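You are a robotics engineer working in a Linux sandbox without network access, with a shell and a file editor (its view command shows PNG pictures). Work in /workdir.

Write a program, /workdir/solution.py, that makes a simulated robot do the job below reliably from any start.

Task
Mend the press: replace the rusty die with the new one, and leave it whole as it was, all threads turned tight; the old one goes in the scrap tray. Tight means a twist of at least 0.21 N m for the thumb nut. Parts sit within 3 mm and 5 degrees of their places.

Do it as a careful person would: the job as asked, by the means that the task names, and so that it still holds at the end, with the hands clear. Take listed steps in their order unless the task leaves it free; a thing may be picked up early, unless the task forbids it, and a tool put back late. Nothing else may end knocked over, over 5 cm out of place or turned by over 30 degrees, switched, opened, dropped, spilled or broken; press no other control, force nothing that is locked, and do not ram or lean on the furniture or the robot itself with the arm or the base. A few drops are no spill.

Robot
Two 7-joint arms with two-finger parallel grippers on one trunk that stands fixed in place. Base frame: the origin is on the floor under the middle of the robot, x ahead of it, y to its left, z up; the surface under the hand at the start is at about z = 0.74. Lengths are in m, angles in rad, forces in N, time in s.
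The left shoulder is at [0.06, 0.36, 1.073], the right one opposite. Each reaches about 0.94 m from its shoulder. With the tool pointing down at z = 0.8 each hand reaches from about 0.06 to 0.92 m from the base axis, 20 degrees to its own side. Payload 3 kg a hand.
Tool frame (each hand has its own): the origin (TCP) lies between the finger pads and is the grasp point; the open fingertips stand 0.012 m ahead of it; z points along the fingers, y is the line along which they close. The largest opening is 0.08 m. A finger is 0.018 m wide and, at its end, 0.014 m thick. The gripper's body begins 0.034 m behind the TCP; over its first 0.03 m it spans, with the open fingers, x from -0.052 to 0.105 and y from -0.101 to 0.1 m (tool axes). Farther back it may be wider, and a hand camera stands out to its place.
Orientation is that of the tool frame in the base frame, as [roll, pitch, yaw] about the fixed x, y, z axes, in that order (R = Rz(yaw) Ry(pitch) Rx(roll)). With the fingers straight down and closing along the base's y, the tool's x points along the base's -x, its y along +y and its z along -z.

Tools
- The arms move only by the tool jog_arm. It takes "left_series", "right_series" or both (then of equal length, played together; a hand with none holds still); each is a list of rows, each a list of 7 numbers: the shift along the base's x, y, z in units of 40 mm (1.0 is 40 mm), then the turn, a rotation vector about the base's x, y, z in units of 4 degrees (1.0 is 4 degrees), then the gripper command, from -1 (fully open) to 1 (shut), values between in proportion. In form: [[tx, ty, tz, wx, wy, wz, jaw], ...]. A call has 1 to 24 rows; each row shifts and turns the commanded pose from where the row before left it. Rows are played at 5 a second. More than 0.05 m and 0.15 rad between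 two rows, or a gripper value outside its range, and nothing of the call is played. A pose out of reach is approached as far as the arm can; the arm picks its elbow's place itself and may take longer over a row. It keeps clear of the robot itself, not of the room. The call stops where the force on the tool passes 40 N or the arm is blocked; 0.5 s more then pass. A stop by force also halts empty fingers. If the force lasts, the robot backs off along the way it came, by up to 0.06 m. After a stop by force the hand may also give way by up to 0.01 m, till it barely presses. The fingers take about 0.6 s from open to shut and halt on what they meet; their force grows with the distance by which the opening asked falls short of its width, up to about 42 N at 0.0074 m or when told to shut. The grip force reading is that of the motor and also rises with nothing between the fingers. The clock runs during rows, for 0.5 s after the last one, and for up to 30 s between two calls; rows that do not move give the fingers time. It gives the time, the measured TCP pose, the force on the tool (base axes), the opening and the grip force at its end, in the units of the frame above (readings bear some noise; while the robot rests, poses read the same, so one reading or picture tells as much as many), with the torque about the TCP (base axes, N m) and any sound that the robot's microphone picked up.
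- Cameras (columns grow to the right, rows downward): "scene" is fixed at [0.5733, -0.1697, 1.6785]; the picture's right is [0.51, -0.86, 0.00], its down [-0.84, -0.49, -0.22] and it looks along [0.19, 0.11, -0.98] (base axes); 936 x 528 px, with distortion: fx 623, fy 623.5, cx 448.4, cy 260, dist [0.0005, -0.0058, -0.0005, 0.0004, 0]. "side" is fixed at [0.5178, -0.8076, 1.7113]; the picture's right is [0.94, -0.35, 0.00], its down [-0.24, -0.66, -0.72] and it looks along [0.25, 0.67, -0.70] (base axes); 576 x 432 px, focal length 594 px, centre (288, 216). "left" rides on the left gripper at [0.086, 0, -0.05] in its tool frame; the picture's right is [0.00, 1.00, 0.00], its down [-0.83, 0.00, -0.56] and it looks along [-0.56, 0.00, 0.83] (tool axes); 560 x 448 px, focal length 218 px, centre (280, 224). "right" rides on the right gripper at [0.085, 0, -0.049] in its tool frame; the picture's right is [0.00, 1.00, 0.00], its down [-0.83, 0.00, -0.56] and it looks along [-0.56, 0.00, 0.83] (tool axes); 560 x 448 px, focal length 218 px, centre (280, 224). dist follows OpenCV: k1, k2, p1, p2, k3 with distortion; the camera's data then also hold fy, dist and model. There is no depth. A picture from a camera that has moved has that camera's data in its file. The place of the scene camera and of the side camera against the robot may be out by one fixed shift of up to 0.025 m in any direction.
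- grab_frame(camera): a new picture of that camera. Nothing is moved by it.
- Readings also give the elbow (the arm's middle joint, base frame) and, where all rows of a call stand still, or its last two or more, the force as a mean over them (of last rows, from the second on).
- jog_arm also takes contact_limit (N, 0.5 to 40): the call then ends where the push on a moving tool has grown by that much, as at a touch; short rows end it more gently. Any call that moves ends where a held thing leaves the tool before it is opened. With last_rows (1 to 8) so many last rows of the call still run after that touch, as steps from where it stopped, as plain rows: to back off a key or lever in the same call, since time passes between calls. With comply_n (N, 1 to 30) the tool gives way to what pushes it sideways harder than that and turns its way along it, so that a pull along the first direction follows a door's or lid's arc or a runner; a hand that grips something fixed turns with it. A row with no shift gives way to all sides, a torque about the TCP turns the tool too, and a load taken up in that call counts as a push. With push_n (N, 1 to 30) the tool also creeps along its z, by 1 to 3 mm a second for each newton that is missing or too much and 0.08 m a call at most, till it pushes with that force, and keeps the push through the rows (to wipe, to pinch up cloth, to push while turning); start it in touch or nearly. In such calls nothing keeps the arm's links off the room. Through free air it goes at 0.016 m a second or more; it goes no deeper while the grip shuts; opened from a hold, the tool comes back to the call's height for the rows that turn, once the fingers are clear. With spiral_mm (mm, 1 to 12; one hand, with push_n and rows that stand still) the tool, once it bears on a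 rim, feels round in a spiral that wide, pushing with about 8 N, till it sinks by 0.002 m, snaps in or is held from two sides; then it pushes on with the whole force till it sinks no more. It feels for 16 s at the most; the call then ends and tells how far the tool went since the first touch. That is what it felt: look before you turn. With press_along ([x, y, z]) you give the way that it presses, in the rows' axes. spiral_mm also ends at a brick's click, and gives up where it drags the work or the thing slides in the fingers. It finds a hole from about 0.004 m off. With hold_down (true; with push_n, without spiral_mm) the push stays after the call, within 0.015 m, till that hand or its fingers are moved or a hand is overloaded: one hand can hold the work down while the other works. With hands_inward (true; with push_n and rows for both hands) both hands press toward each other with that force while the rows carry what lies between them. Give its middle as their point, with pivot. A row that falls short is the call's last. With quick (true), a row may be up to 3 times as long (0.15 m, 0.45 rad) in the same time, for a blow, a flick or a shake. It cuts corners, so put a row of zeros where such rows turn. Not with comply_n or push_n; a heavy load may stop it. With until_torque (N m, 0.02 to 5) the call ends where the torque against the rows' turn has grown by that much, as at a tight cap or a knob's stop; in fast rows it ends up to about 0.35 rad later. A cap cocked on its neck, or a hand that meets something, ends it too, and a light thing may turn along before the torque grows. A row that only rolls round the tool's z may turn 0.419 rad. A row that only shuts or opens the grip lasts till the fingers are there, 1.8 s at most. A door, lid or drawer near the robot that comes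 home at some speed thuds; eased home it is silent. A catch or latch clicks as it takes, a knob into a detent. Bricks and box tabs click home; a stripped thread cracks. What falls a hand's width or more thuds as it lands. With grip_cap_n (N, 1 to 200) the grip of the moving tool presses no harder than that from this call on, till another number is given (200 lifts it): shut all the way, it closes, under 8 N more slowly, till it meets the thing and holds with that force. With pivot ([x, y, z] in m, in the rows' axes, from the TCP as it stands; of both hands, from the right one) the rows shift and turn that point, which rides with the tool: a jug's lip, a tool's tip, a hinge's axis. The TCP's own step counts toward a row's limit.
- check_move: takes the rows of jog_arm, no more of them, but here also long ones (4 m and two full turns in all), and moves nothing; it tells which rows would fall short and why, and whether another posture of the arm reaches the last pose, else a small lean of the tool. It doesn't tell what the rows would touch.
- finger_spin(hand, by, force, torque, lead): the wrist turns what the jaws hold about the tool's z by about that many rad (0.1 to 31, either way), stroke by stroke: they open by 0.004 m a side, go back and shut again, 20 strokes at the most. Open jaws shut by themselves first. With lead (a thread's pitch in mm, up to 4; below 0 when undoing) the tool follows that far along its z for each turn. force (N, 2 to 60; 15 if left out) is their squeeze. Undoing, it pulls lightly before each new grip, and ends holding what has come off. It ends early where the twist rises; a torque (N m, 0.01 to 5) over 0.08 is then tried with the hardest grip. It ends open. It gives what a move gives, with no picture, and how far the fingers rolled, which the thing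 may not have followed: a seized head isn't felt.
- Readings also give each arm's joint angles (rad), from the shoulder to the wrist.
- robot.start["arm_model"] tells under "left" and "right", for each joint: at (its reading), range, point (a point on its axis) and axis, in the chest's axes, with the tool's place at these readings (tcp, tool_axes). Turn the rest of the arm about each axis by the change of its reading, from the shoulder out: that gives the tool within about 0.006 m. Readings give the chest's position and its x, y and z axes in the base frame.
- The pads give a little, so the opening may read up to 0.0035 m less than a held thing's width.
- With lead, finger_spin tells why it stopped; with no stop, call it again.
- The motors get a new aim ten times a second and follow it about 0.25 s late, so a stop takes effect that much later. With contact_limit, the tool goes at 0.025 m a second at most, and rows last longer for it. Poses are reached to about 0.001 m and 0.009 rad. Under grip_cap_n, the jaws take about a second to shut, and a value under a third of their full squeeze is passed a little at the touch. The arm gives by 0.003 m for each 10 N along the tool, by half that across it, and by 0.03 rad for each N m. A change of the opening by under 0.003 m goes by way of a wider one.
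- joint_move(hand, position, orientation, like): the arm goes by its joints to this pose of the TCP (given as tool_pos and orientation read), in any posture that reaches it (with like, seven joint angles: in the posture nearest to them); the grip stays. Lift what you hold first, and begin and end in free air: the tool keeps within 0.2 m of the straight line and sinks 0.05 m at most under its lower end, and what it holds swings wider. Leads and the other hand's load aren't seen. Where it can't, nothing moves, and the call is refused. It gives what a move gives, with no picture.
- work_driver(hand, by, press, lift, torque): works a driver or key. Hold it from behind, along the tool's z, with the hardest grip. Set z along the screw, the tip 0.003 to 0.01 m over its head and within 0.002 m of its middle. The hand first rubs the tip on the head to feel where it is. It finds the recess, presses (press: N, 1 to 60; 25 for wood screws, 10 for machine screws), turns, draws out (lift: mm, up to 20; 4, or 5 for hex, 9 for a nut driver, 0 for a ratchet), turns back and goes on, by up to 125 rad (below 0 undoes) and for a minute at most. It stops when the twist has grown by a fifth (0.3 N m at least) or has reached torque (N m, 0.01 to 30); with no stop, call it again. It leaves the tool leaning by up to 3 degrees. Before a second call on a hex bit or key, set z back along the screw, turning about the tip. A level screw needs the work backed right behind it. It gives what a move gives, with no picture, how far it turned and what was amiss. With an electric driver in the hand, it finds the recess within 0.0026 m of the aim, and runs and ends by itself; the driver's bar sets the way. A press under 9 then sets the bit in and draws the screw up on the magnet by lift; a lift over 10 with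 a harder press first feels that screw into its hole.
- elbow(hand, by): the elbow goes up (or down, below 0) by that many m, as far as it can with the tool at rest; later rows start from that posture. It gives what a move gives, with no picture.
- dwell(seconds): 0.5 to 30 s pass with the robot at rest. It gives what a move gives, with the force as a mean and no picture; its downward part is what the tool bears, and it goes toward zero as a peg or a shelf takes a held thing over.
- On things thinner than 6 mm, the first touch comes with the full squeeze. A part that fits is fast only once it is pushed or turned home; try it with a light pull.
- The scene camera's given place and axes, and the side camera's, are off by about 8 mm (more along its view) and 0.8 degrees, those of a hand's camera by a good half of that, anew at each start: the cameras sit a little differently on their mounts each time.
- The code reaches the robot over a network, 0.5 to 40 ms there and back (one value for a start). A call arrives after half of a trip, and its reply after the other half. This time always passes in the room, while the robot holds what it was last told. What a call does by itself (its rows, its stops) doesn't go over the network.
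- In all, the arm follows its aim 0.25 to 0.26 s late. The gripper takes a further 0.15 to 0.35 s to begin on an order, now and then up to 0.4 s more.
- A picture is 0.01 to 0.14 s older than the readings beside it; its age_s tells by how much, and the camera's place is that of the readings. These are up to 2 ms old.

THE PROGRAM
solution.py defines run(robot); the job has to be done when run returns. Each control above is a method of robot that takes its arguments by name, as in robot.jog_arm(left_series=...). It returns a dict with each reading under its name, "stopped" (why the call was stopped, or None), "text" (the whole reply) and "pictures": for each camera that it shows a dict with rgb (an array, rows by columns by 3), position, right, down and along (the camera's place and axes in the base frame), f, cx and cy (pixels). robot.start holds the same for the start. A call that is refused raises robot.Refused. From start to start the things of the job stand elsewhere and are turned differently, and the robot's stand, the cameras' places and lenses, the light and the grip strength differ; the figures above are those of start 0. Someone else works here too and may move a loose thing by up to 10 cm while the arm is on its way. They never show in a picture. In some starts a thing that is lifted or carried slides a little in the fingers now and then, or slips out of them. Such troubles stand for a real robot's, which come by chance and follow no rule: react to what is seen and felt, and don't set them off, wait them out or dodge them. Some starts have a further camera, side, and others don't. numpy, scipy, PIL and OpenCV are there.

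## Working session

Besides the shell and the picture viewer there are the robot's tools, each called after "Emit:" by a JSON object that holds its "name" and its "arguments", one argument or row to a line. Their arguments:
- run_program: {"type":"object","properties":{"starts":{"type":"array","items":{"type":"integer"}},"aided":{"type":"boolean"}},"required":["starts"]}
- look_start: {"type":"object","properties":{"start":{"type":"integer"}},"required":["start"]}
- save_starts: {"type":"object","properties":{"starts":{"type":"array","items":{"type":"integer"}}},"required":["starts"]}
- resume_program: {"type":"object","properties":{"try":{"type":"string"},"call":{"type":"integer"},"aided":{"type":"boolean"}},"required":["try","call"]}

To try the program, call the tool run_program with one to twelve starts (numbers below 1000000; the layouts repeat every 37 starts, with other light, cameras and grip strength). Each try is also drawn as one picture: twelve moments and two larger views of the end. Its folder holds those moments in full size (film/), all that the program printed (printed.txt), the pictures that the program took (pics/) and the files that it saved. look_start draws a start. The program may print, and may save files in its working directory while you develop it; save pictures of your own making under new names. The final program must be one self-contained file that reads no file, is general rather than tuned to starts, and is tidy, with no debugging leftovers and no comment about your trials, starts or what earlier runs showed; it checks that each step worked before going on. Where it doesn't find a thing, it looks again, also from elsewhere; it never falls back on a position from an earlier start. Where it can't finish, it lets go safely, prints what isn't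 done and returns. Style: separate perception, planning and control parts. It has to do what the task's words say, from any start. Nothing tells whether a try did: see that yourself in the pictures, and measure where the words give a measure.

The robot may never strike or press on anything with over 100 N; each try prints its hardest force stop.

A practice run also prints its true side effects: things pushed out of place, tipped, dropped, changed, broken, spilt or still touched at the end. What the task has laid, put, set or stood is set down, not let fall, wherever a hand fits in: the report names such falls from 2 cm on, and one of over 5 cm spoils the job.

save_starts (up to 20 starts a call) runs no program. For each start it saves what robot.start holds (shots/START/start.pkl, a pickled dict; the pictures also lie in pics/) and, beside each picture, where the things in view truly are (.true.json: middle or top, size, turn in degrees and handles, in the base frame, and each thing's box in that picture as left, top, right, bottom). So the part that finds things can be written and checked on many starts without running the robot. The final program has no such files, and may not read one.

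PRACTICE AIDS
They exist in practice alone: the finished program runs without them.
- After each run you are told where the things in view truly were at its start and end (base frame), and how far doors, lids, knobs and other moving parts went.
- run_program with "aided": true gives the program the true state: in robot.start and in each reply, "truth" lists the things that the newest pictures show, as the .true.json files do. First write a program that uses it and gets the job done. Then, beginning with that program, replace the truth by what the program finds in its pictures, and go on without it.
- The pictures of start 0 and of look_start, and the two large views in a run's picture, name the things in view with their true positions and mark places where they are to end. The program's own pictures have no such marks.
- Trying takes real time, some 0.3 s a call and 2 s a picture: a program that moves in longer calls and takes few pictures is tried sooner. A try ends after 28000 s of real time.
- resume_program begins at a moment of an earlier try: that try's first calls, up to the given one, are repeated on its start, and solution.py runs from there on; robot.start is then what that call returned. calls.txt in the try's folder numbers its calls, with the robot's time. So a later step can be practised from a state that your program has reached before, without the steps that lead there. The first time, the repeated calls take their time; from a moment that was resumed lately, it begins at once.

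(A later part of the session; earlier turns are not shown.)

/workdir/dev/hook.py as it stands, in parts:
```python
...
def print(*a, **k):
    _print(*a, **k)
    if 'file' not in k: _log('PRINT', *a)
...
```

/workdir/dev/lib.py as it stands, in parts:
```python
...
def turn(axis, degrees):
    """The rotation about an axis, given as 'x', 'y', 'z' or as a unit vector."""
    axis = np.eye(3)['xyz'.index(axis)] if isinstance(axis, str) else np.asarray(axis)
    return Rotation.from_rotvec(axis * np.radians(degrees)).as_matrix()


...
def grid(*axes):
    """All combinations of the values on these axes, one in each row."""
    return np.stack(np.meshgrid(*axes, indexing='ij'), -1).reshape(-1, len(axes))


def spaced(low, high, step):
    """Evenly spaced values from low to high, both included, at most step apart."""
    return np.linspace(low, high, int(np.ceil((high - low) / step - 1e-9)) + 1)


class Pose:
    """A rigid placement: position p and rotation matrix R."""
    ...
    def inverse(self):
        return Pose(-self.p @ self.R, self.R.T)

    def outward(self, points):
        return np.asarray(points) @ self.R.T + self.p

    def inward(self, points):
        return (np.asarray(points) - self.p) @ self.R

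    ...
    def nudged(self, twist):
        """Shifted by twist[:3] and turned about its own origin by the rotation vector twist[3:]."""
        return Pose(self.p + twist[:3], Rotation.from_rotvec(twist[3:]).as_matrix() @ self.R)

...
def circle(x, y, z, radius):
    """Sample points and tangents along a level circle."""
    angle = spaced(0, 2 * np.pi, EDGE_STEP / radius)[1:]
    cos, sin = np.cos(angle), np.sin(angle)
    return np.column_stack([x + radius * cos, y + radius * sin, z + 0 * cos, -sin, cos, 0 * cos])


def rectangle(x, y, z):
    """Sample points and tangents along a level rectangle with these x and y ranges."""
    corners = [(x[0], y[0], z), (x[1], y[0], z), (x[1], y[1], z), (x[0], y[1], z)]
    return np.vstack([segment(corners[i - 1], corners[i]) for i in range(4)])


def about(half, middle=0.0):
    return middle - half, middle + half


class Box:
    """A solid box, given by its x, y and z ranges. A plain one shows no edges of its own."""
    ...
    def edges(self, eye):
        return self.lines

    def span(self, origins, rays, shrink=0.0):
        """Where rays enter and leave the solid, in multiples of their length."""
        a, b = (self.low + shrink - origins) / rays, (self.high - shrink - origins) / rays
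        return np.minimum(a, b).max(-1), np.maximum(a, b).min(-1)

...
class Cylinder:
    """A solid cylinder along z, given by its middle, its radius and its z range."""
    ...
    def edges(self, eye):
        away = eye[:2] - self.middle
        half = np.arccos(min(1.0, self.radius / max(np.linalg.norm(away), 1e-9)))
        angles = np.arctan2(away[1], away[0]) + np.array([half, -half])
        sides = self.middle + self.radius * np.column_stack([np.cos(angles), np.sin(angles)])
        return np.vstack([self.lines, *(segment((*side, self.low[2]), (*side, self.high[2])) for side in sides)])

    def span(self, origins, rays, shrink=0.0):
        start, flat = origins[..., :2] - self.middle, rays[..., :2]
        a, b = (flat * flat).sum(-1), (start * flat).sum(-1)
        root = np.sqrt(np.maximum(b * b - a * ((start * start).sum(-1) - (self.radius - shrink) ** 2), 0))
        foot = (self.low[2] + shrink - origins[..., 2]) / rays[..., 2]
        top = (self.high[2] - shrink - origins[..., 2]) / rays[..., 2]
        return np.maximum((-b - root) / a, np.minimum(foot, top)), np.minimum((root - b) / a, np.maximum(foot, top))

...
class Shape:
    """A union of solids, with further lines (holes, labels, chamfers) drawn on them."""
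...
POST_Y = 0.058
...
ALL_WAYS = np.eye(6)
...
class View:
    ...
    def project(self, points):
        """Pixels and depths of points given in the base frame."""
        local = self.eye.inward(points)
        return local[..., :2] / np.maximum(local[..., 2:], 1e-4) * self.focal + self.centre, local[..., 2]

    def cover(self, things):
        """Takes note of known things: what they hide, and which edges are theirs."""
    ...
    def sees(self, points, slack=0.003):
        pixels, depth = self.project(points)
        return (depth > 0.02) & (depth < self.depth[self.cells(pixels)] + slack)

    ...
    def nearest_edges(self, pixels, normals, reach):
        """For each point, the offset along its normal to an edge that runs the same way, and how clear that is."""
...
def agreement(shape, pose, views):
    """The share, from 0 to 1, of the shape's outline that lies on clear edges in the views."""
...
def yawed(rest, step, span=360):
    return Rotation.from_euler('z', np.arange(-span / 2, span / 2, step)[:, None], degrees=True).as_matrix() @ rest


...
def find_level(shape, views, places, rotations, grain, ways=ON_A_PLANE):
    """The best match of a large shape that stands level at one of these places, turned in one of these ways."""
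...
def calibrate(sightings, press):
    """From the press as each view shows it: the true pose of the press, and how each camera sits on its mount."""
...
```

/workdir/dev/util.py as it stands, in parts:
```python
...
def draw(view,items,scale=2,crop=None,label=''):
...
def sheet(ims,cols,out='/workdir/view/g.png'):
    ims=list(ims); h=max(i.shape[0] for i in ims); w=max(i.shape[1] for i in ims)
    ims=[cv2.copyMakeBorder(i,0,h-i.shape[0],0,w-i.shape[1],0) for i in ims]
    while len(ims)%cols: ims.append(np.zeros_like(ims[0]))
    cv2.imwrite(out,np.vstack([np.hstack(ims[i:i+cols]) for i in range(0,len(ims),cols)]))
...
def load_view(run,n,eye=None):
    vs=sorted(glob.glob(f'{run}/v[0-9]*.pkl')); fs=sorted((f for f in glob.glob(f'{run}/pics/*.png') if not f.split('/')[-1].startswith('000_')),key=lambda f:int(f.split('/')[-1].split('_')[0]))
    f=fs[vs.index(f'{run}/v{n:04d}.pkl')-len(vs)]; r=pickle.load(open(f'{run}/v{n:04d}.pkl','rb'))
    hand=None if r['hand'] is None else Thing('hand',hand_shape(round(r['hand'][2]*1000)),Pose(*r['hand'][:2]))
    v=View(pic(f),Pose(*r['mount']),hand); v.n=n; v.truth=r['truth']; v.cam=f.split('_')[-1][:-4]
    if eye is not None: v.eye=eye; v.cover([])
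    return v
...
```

View /workdir/view/g.png

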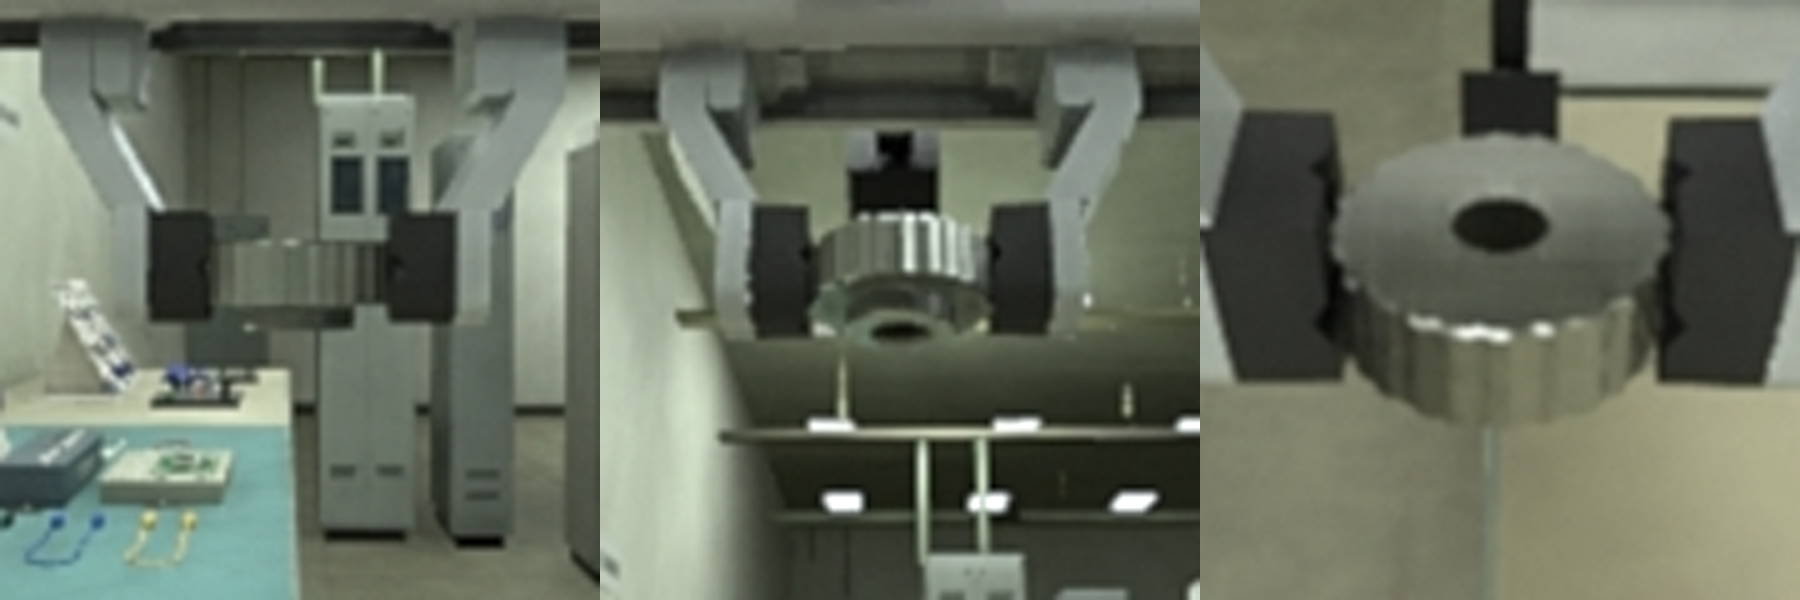

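```bash
cd /workdir && cat > dev/fitdims.py <<'E'
from util import *
def all_edges(shape,eye): return np.vstack([s.edges(eye) for s in shape.solids]+shape.marks)
def vis(shape,lines,eye):
    rays=eye-lines[:,:3]+1e-9
    seen=np.linalg.norm(np.cross(lines[:,3:],rays),axis=1)/np.linalg.norm(rays,axis=1)>0.35
    for s in shape.solids:
        a,b=s.span(lines[:,:3],rays,0.0003); seen&=np.maximum(a,0)>=np.minimum(b,1)
    return seen
def fit(items,D,free,prior,reaches=(3,3,2,2,1.5,1.5,1.5)):
    """items: (view, fn(D)->(shape,pose,eye))"""
    D=dict(D); D0=dict(D)
    for reach in reaches:
        Js=[];rs=[];ws=[]
        for v,fn in items:
            def px(D):
                sh,po,eye=fn(D); L=all_edges(sh,po.inward(v.reported.p)); loc=eye.inward(po.outward(L[:,:3])); return loc[:,:2]/loc[:,2:]*v.focal+v.centre,L,sh,po,eye
            p,L,sh,po,eye=px(D); v.eye=eye
            if not hasattr(v,'_c'): v.cover([]); v._c=1
            m=vis(sh,L,po.inward(eye.p))&v.sees(po.outward(L[:,:3]))
            al=v.project(po.outward(L[:,:3]+L[:,3:]*1e-4))[0]-p; n=al[:,::-1]*[-1,1]/np.linalg.norm(al,axis=1,keepdims=True)
            off,cl=v.nearest_edges(p[m],n[m],reach); J=np.zeros((m.sum(),len(free)))
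            for i,k in enumerate(free):
                if hasattr(fn,'uses') and k not in fn.uses: continue
                for e in (1e-6,-1e-6):
                    q=px({**D,k:D[k]+e})[0]
                    if len(q)==len(p): J[:,i]=((q-p)*n).sum(1)[m]/e; break
            Js.append(J);rs.append(off);ws.append(cl/(1+(2.5*off/reach)**2))
        J=np.vstack(Js);r=np.concatenate(rs);w=np.concatenate(ws)
        P=np.diag([1/prior(k)**2 for k in free]); H=J.T@(J*w[:,None])+P
        d=np.linalg.solve(H,J.T@(w*r)+P@np.array([D0[k]-D[k] for k in free]))
        for k,x in zip(free,d): D[k]+=x
        print('rms',np.sqrt((w*r*r).sum()/w.sum()).round(3),'w',w.mean().round(3))
    sd=np.sqrt(np.diag(np.linalg.inv(H)))
    print('  '.join('%s %.2f(%.2f)±%.2f'%(k,D[k]*1000,D0[k]*1000,s*1000) for k,s in zip(free,sd)))
    return D
def mount(D,c): return Pose().nudged(np.array([D[c+str(i)] for i in range(6)]))
E
cat > dev/t6.py <<'E'
from fitdims import *
D=dict(px=.05,py=.1,pz=.012,fx=.026,fy=.036,fz=.022,l0=-.046,l1=-.031,ly=.035,cr=.013,cz=.034,sr=.0038,sz=.0845,nr=.015,n0=.072,n1=.082,ur=.011,bx=.021,by=.076,b0=.056,b1=.068,kr=.0135,kz=.096,dr=.006,dz=.099,scx=.04,scy=.09,scr=.0035,scz=.013,diez=.039,X=0,Y=0,Z=0,A=0)
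for c in 'LR':
    for i in range(6): D[c+str(i)]=0.
D.update(L0=.0022,L1=.0029,L2=.0042,L4=.0105,R0=-.0015,R1=.0012,R2=-.005,R3=.016,R4=-.003,R5=-.012)
def shape(d):
    so=[Box(about(d['px']),about(d['py']),(0,d['pz'])),Box(about(d['fx']),about(d['fy']),(d['pz'],d['fz']))]
    ma=[rectangle((d['l0'],d['l1']),about(d['ly']),d['pz'])]+[circle(x,y,d['scz'],d['scr']) for x in about(d['scx']) for y in about(d['scy'])]
    for y in about(POST_Y):
        so+=[Cylinder(0,y,d['cr'],(d['pz'],d['cz'])),Cylinder(0,y,d['sr'],(0.064,d['sz'])),Cylinder(0,y,d['nr'],(d['n0'],d['n1'])),Cylinder(0,y,d['ur'],(d['cz'],d['b0'])),Cylinder(0,y,.009,(d['b1'],d['n0']))]
    so+=[Box(about(.013),about(.02),(d['fz'],d['diez'])),Box(about(d['bx']),about(d['by']),(d['b0'],d['b1'])),Cylinder(0,0,d['kr'],(d['b1'],d['kz'])),Cylinder(0,0,d['dr'],(d['kz'],d['dz']))]
    return Shape(so,ma)
run=sys.argv[1] if len(sys.argv)>1 else 'runs/016_start1'; items=[]
for n in (3,6,11,13,15,17,21,23,25,27):
    v=load_view(run,n); c=v.cam[0].upper()
    items.append((v,lambda d,v=v,c=c:(shape(d),Pose((0.768+d['X'],-0.015+d['Y'],0.74+d['Z']),turn('z',np.degrees(d['A']))),v.reported@mount(d,c))))
cam=[c+str(i) for c in 'LR' for i in range(6)]
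pr=lambda k:0.002 if k[0] not in 'LRA' else 0.01
D=fit(items,D,cam,pr,(5,4,3,3))
D=fit(items,D,[k for k in D if k not in('X','Y','Z','A')],pr)
ims=[]
for v,fn in items[2:]:
    sh,po,v.eye=fn(D); print(round(agreement(sh,po,[v]),2),end=' '); ims.append(draw(v,[(sh,po)],3,660))
sheet(ims[:6],3)
E
time python3 dev/t6.py
```

```text
rms 1.2 w 0.613
rms 1.025 w 0.584
rms 0.873 w 0.523
rms 0.864 w 0.526
L0 2.71(2.20)±0.06  L1 2.03(2.90)±0.06  L2 4.44(4.20)±0.05  L3 -3.14(0.00)±0.37  L4 9.40(10.50)±0.33  L5 0.79(0.00)±0.32  R0 -1.17(-1.50)±0.07  R1 1.07(1.20)±0.07  R2 -6.50(-5.00)±0.05  R3 14.05(16.00)±0.37  R4 -4.74(-3.00)±0.37  R5 -10.47(-12.00)±0.33
rms 0.861 w 0.527
rms 0.828 w 0.546
rms 0.655 w 0.453
rms 0.641 w 0.462
rms 0.535 w 0.398
rms 0.52 w 0.404
rms 0.511 w 0.408
px 49.56(50.00)±0.04  py 99.55(100.00)±0.07  pz 11.43(12.00)±0.07  fx 25.79(26.00)±0.07  fy 36.30(36.00)±0.09  fz 20.74(22.00)±0.13  l0 -44.79(-46.00)±0.07  l1 -32.80(-31.00)±0.07  ly 35.56(35.00)±0.14  cr 13.24(13.00)±0.08  cz 32.58(34.00)±0.18  sr 3.98(3.80)±0.09  sz 84.17(84.50)±0.15  nr 14.84(15.00)±0.04  n0 71.67(72.00)±0.14  n1 81.05(82.00)±0.09  ur 13.48(11.00)±0.12  bx 20.88(21.00)±0.03  by 76.34(76.00)±0.07  b0 55.88(56.00)±0.11  b1 67.04(68.00)±0.08  kr 13.26(13.50)±0.06  kz 94.55(96.00)±0.11  dr 5.80(6.00)±0.07  dz 98.41(99.00)±0.16  scx 40.12(40.00)±0.13  scy 90.18(90.00)±0.12  scr 3.05(3.50)±0.08  scz 11.59(13.00)±0.20  diez 37.80(39.00)±0.32  L0 2.88(2.71)±0.08  L1 1.02(2.03)±0.08  L2 5.76(4.44)±0.12  L3 -5.15(-3.14)±0.45  L4 9.30(9.40)±0.42  L5 -0.16(0.79)±0.38  R0 -1.06(-1.17)±0.08  R1 0.41(1.07)±0.09  R2 -5.55(-6.50)±0.13  R3 13.01(14.05)±0.45  R4 -5.12(-4.74)±0.44  R5 -10.24(-10.47)±0.39
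0.48 0.57 0.66 0.57 0.7 0.64 0.64 0.49 
real	0m11.984s
user	0m11.568s
sys	0m0.378s
```

View /workdir/view/g.png

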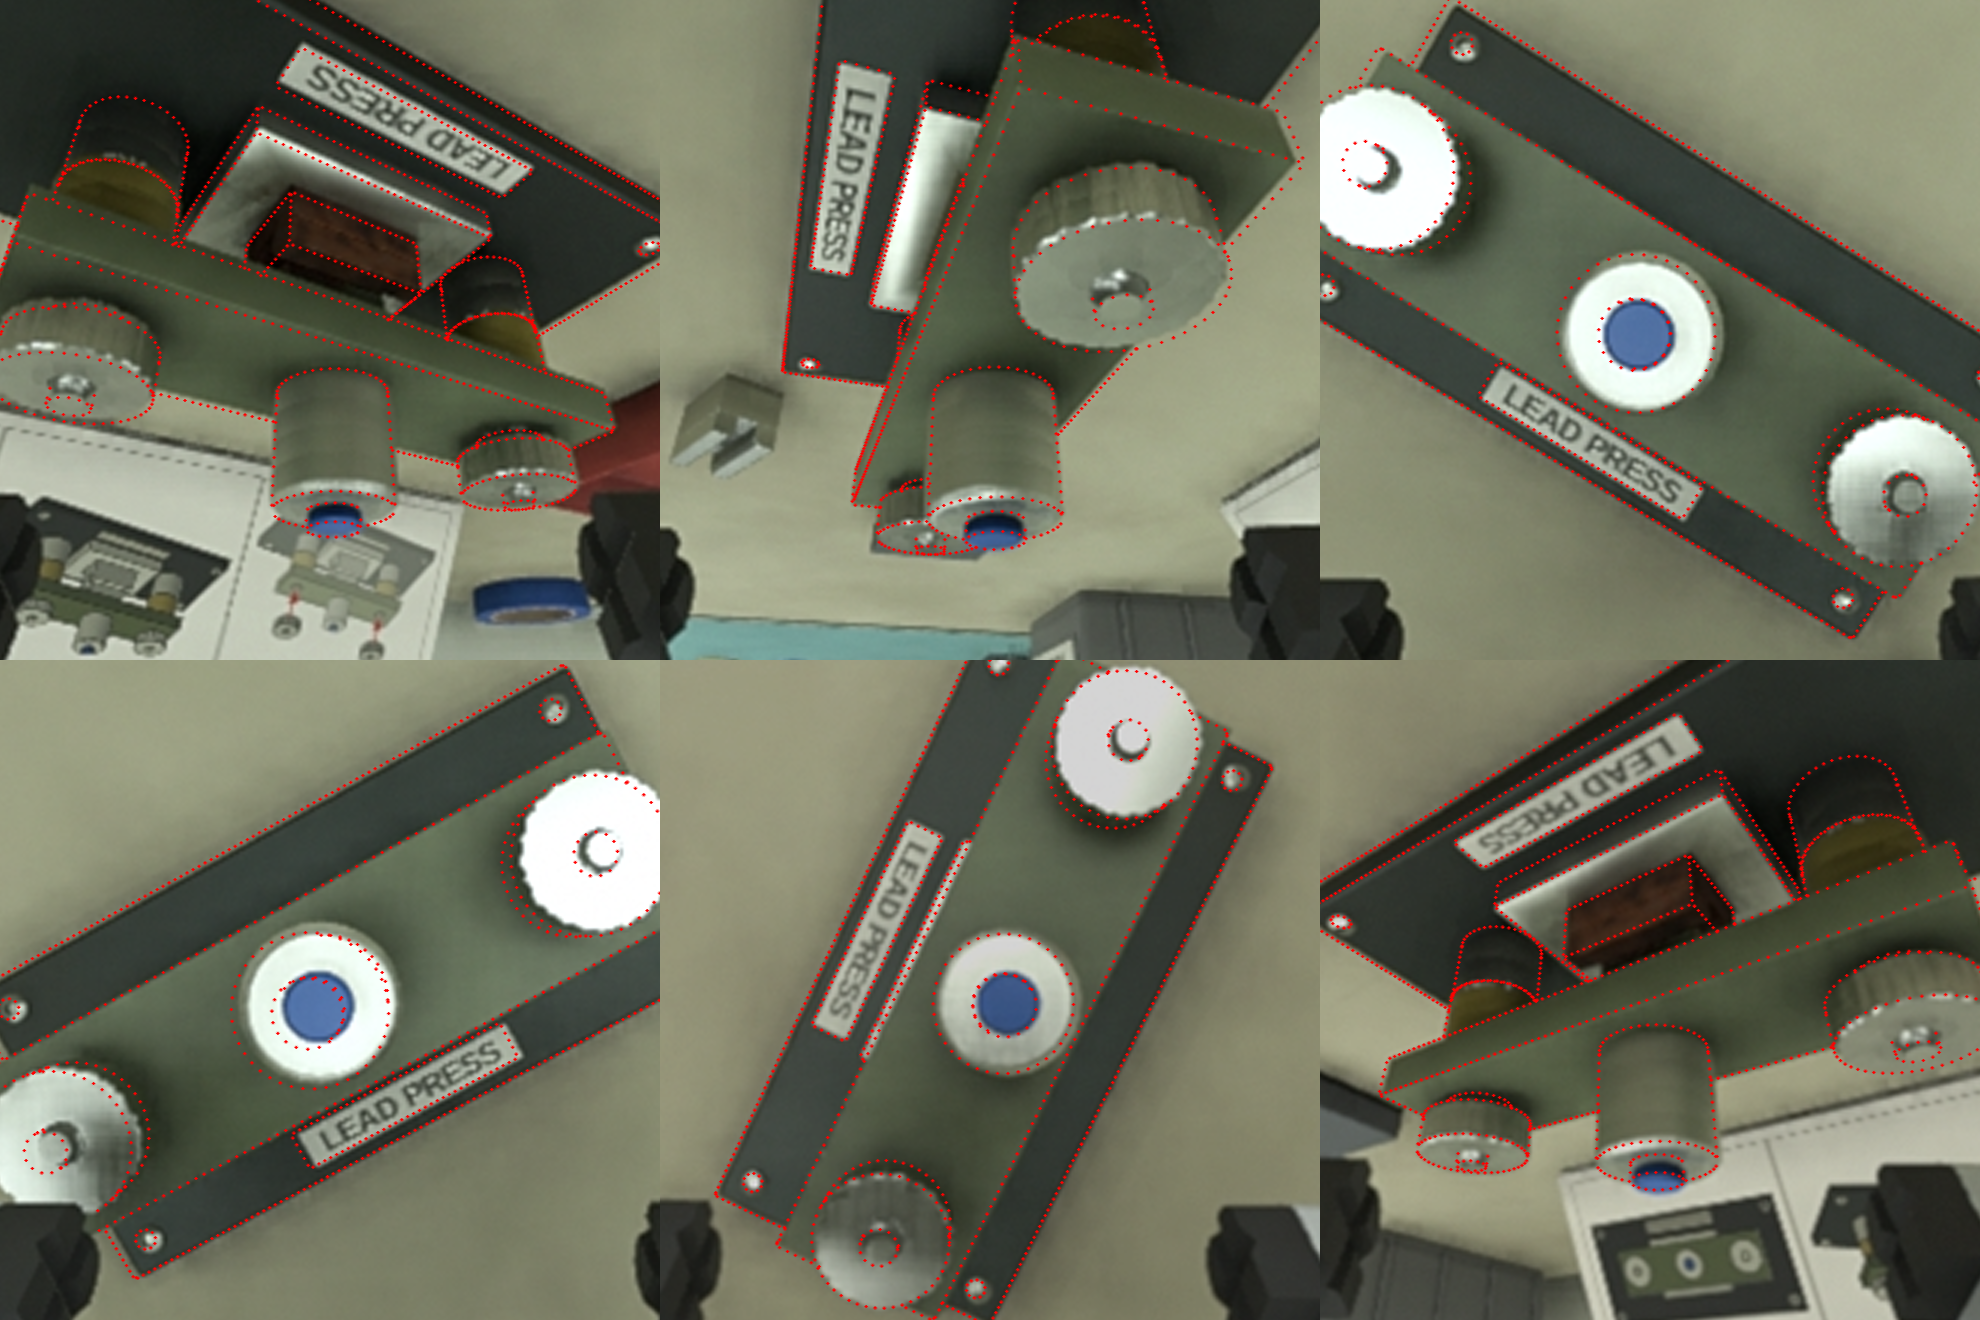

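```bash
cd /workdir && cat runs/016_start1/pics/014_left.json; echo; cat runs/016_start1/pics/016_left.json; echo; sed -n 7,14p runs/016_start1/moves.txt
```

```text
{"position": [0.6446, -0.096, 0.8796], "right": [-0.5224, 0.8527, 0.0019], "down": [0.499, 0.3039, 0.8116], "along": [0.6914, 0.425, -0.5843], "f": 217.5, "cx": 280.0, "cy": 224.0, "age_s": 0.032}
{"position": [0.7237, 0.1107, 0.8796], "right": [0.958, 0.2868, 0.0011], "down": [0.166, -0.5578, 0.8133], "along": [0.2338, -0.7789, -0.582], "f": 217.5, "cx": 280.0, "cy": 224.0, "age_s": 0.025}
[12 25.7] jog_arm l 16  [0.7527, 0.0171, 0.8625] [0.7, 0.1, 0.4] [-0.01, -0.03, -0.02] 0.0801 0.0 
[14 28.9] jog_arm l 13  [0.7327, -0.0436, 0.8635] [-0.3, -0.7, -0.1] [0.01, -0.01, 0.0] 0.0801 0.1 
[16 31.7] jog_arm l 11  [0.7316, -0.0051, 0.8636] [-0.1, 0.0, 0.1] [0.0, 0.02, -0.02] 0.0801 0.0 
[18 37.3] jog_arm l 24  [0.4548, 0.4269, 1.0111] [0.0, -0.3, -0.1] [0.02, 0.06, 0.01] 0.0801 0.1 
[19 38.9] jog_arm l 5  [0.4218, 0.4812, 1.0296] [0.0, 0.4, 1.0] [0.02, -0.01, 0.01] 0.0801 0.1 
[20 42.8] jog_arm r 17  [0.7786, -0.0556, 0.8653] [0.8, 0.0, 0.8] [0.01, 0.01, 0.03] 0.0799 0.1 
[22 45.5] jog_arm r 10  [0.7306, 0.0003, 0.8622] [-0.2, 0.0, 0.3] [-0.03, 0.01, 0.01] 0.0799 0.1 
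[24 49.3] jog_arm r 16  [0.7505, -0.0603, 0.8619] [-0.1, -0.2, 0.5] [0.0, 0.0, -0.01] 0.0799 0.0 
```

```bash
cd /workdir && cat > dev/t6.py <<'E'
from fitdims import *
D=dict(px=.05,py=.1,pz=.012,fx=.026,fy=.036,fz=.022,l0=-.045,l1=-.033,ly=.035,cr=.013,cz=.034,sr=.0035,sz=.0845,nr=.0148,n0=.072,n1=.082,ur=.013,bx=.021,by=.076,b0=.056,b1=.068,kr=.013,kz=.095,dr=.006,dz=.099,scx=.04,scy=.09,scr=.003,scz=.012,diez=.039)
dims=list(D)
def shape(d):
    so=[Box(about(d['px']),about(d['py']),(0,d['pz'])),Box(about(d['fx']),about(d['fy']),(d['pz'],d['fz']))]
    ma=[rectangle((d['l0'],d['l1']),about(d['ly']),d['pz'])]+[circle(x,y,d['scz'],d['scr']) for x in about(d['scx']) for y in about(d['scy'])]
    for y in about(POST_Y):
        so+=[Cylinder(0,y,d['cr'],(d['pz'],d['cz'])),Cylinder(0,y,d['sr'],(0.064,d['sz'])),Cylinder(0,y,d['nr'],(d['n0'],d['n1'])),Cylinder(0,y,d['ur'],(d['cz'],d['b0'])),Cylinder(0,y,.009,(d['b1'],d['n0']))]
    so+=[Box(about(.013),about(.02),(d['fz'],d['diez'])),Box(about(d['bx']),about(d['by']),(d['b0'],d['b1'])),Cylinder(0,0,d['kr'],(d['b1'],d['kz'])),Cylinder(0,0,d['dr'],(d['kz'],d['dz']))]
    return Shape(so,ma)
run='runs/016_start1'; items=[]; rough=Pose((0.7641,-0.0227,0.74)); S=shape(D)
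for n in (11,13,15,17,21,23,25,27):
    v=load_view(run,n); pl=grid(spaced(-.03,.03,.003),spaced(-.03,.03,.003),[-.005,0,.005])+rough.p
    m=find_level(S,[v],pl,yawed(rough.R,2,6),0.003,ALL_WAYS); print(n,round(m.score,2),m.pose.p,round(m.pose.tilt,2))
    c='V%d_'%n
    for i in range(6): D[c+str(i)]=0.
    fn=lambda d,v=v,c=c,m=m:(shape(d),m.pose@mount(d,c),v.reported); fn.uses=set(dims)|{c+str(i) for i in range(6)}
    items.append((v,fn))
pr=lambda k:0.001 if k[0]!='V' else 0.02
D=fit(items,D,[k for k in D if k not in ('b1',)],pr,(2,2,2,1.5,1.5,1.5))
ims=[];si=[]
for v,fn in items:
    sh,po,v.eye=fn(D); print(round(agreement(sh,po,[v]),2),end=' '); ims.append(draw(v,[(sh,po)],3,660)); si.append((v.cam,v,po))
lib.WHOLE_PRESS=sh
p,ms,mis=calibrate(si,rough); print(p.p,p.yaw,mis,[(c,m.p*1000,Rotation.from_matrix(m.R).as_rotvec(True)) for c,m in ms.items()])
for c,v,po in si:
    a=(v.reported@ms[c])@v.reported.inverse()@po; print(c,(a.outward([0,0,.06])-p.outward([0,0,.06]))*1000,Rotation.from_matrix(a.R@p.R.T).as_rotvec(True))
sheet(ims[:6],3)
E
time python3 dev/t6.py | sed 's/V[0-9]*_[0-9] [^ ]*  *//g'
```

```text
11 0.63 [ 0.7658 -0.0221  0.74  ] 1.09
13 0.6 [ 0.762  -0.0118  0.7403] 0.36
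15 0.78 [ 0.7671 -0.0107  0.7436] 0.61
17 0.77 [ 0.7717 -0.0136  0.7436] 0.53
21 0.77 [ 0.7716 -0.0162  0.7338] 0.82
23 0.59 [ 0.7757 -0.0166  0.7374] 1.68
25 0.66 [ 0.7684 -0.0077  0.7375] 1.17
27 0.74 [ 0.7657 -0.0164  0.7342] 0.97
rms 0.511 w 0.567
rms 0.468 w 0.596
rms 0.449 w 0.608
rms 0.376 w 0.558
rms 0.369 w 0.564
rms 0.361 w 0.568
px 49.82(50.00)±0.05  py 99.89(100.00)±0.09  pz 11.25(12.00)±0.10  fx 26.16(26.00)±0.07  fy 35.95(36.00)±0.10  fz 21.00(22.00)±0.15  l0 -44.93(-45.00)±0.07  l1 -33.20(-33.00)±0.07  ly 35.45(35.00)±0.14  cr 13.05(13.00)±0.10  cz 34.08(34.00)±0.25  sr 4.36(3.50)±0.08  sz 84.84(84.50)±0.18  nr 14.74(14.80)±0.03  n0 72.76(72.00)±0.11  n1 81.97(82.00)±0.08  ur 14.10(13.00)±0.12  bx 20.96(21.00)±0.03  by 76.07(76.00)±0.07  b0 56.62(56.00)±0.10  kr 12.60(13.00)±0.05  kz 94.26(95.00)±0.11  dr 5.80(6.00)±0.05  dz 99.87(99.00)±0.13  scx 39.81(40.00)±0.16  scy 90.38(90.00)±0.16  scr 2.54(3.00)±0.10  scz 10.94(12.00)±0.25  diez 39.50(39.00)±0.20  V27_5 0.02(0.00)±0.79
0.68 0.63 0.82 0.82 0.8 0.65 0.68 0.78 [ 0.7679 -0.0153  0.7396] 0.14218622920522964 0.8498267010123531 [('left', array([2.7814, 3.1541, 4.6408]), array([0.2018, 0.4171, 0.0877])), ('right', array([-1.1187,  1.4406, -5.8644]), array([ 1.0038, -0.3605, -0.7542]))]
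left [-0.838  -0.5627 -0.0964] [ 0.0527 -0.8894 -0.1852]
left [-0.5651 -0.0335  0.0492] [-0.1119  0.0171 -0.206 ]
left [-0.7702 -0.6062  0.1687] [ 0.0681  0.0764 -0.2083]
left [-0.6332 -0.8308  0.2602] [ 0.0533 -0.0494 -0.1814]
right [0.3303 0.6507 0.4978] [0.0801 0.1458 0.0984]
right [ 0.3798  0.3831 -0.0331] [-0.2112 -0.6101 -0.1066]
right [0.702  0.5079 0.3186] [ 0.0378 -0.1815 -0.1135]
right [1.09   0.4013 0.8799] [-0.0405 -0.1541  0.0631]
real	0m12.236s
user	0m12.505s
sys	0m0.373s
```

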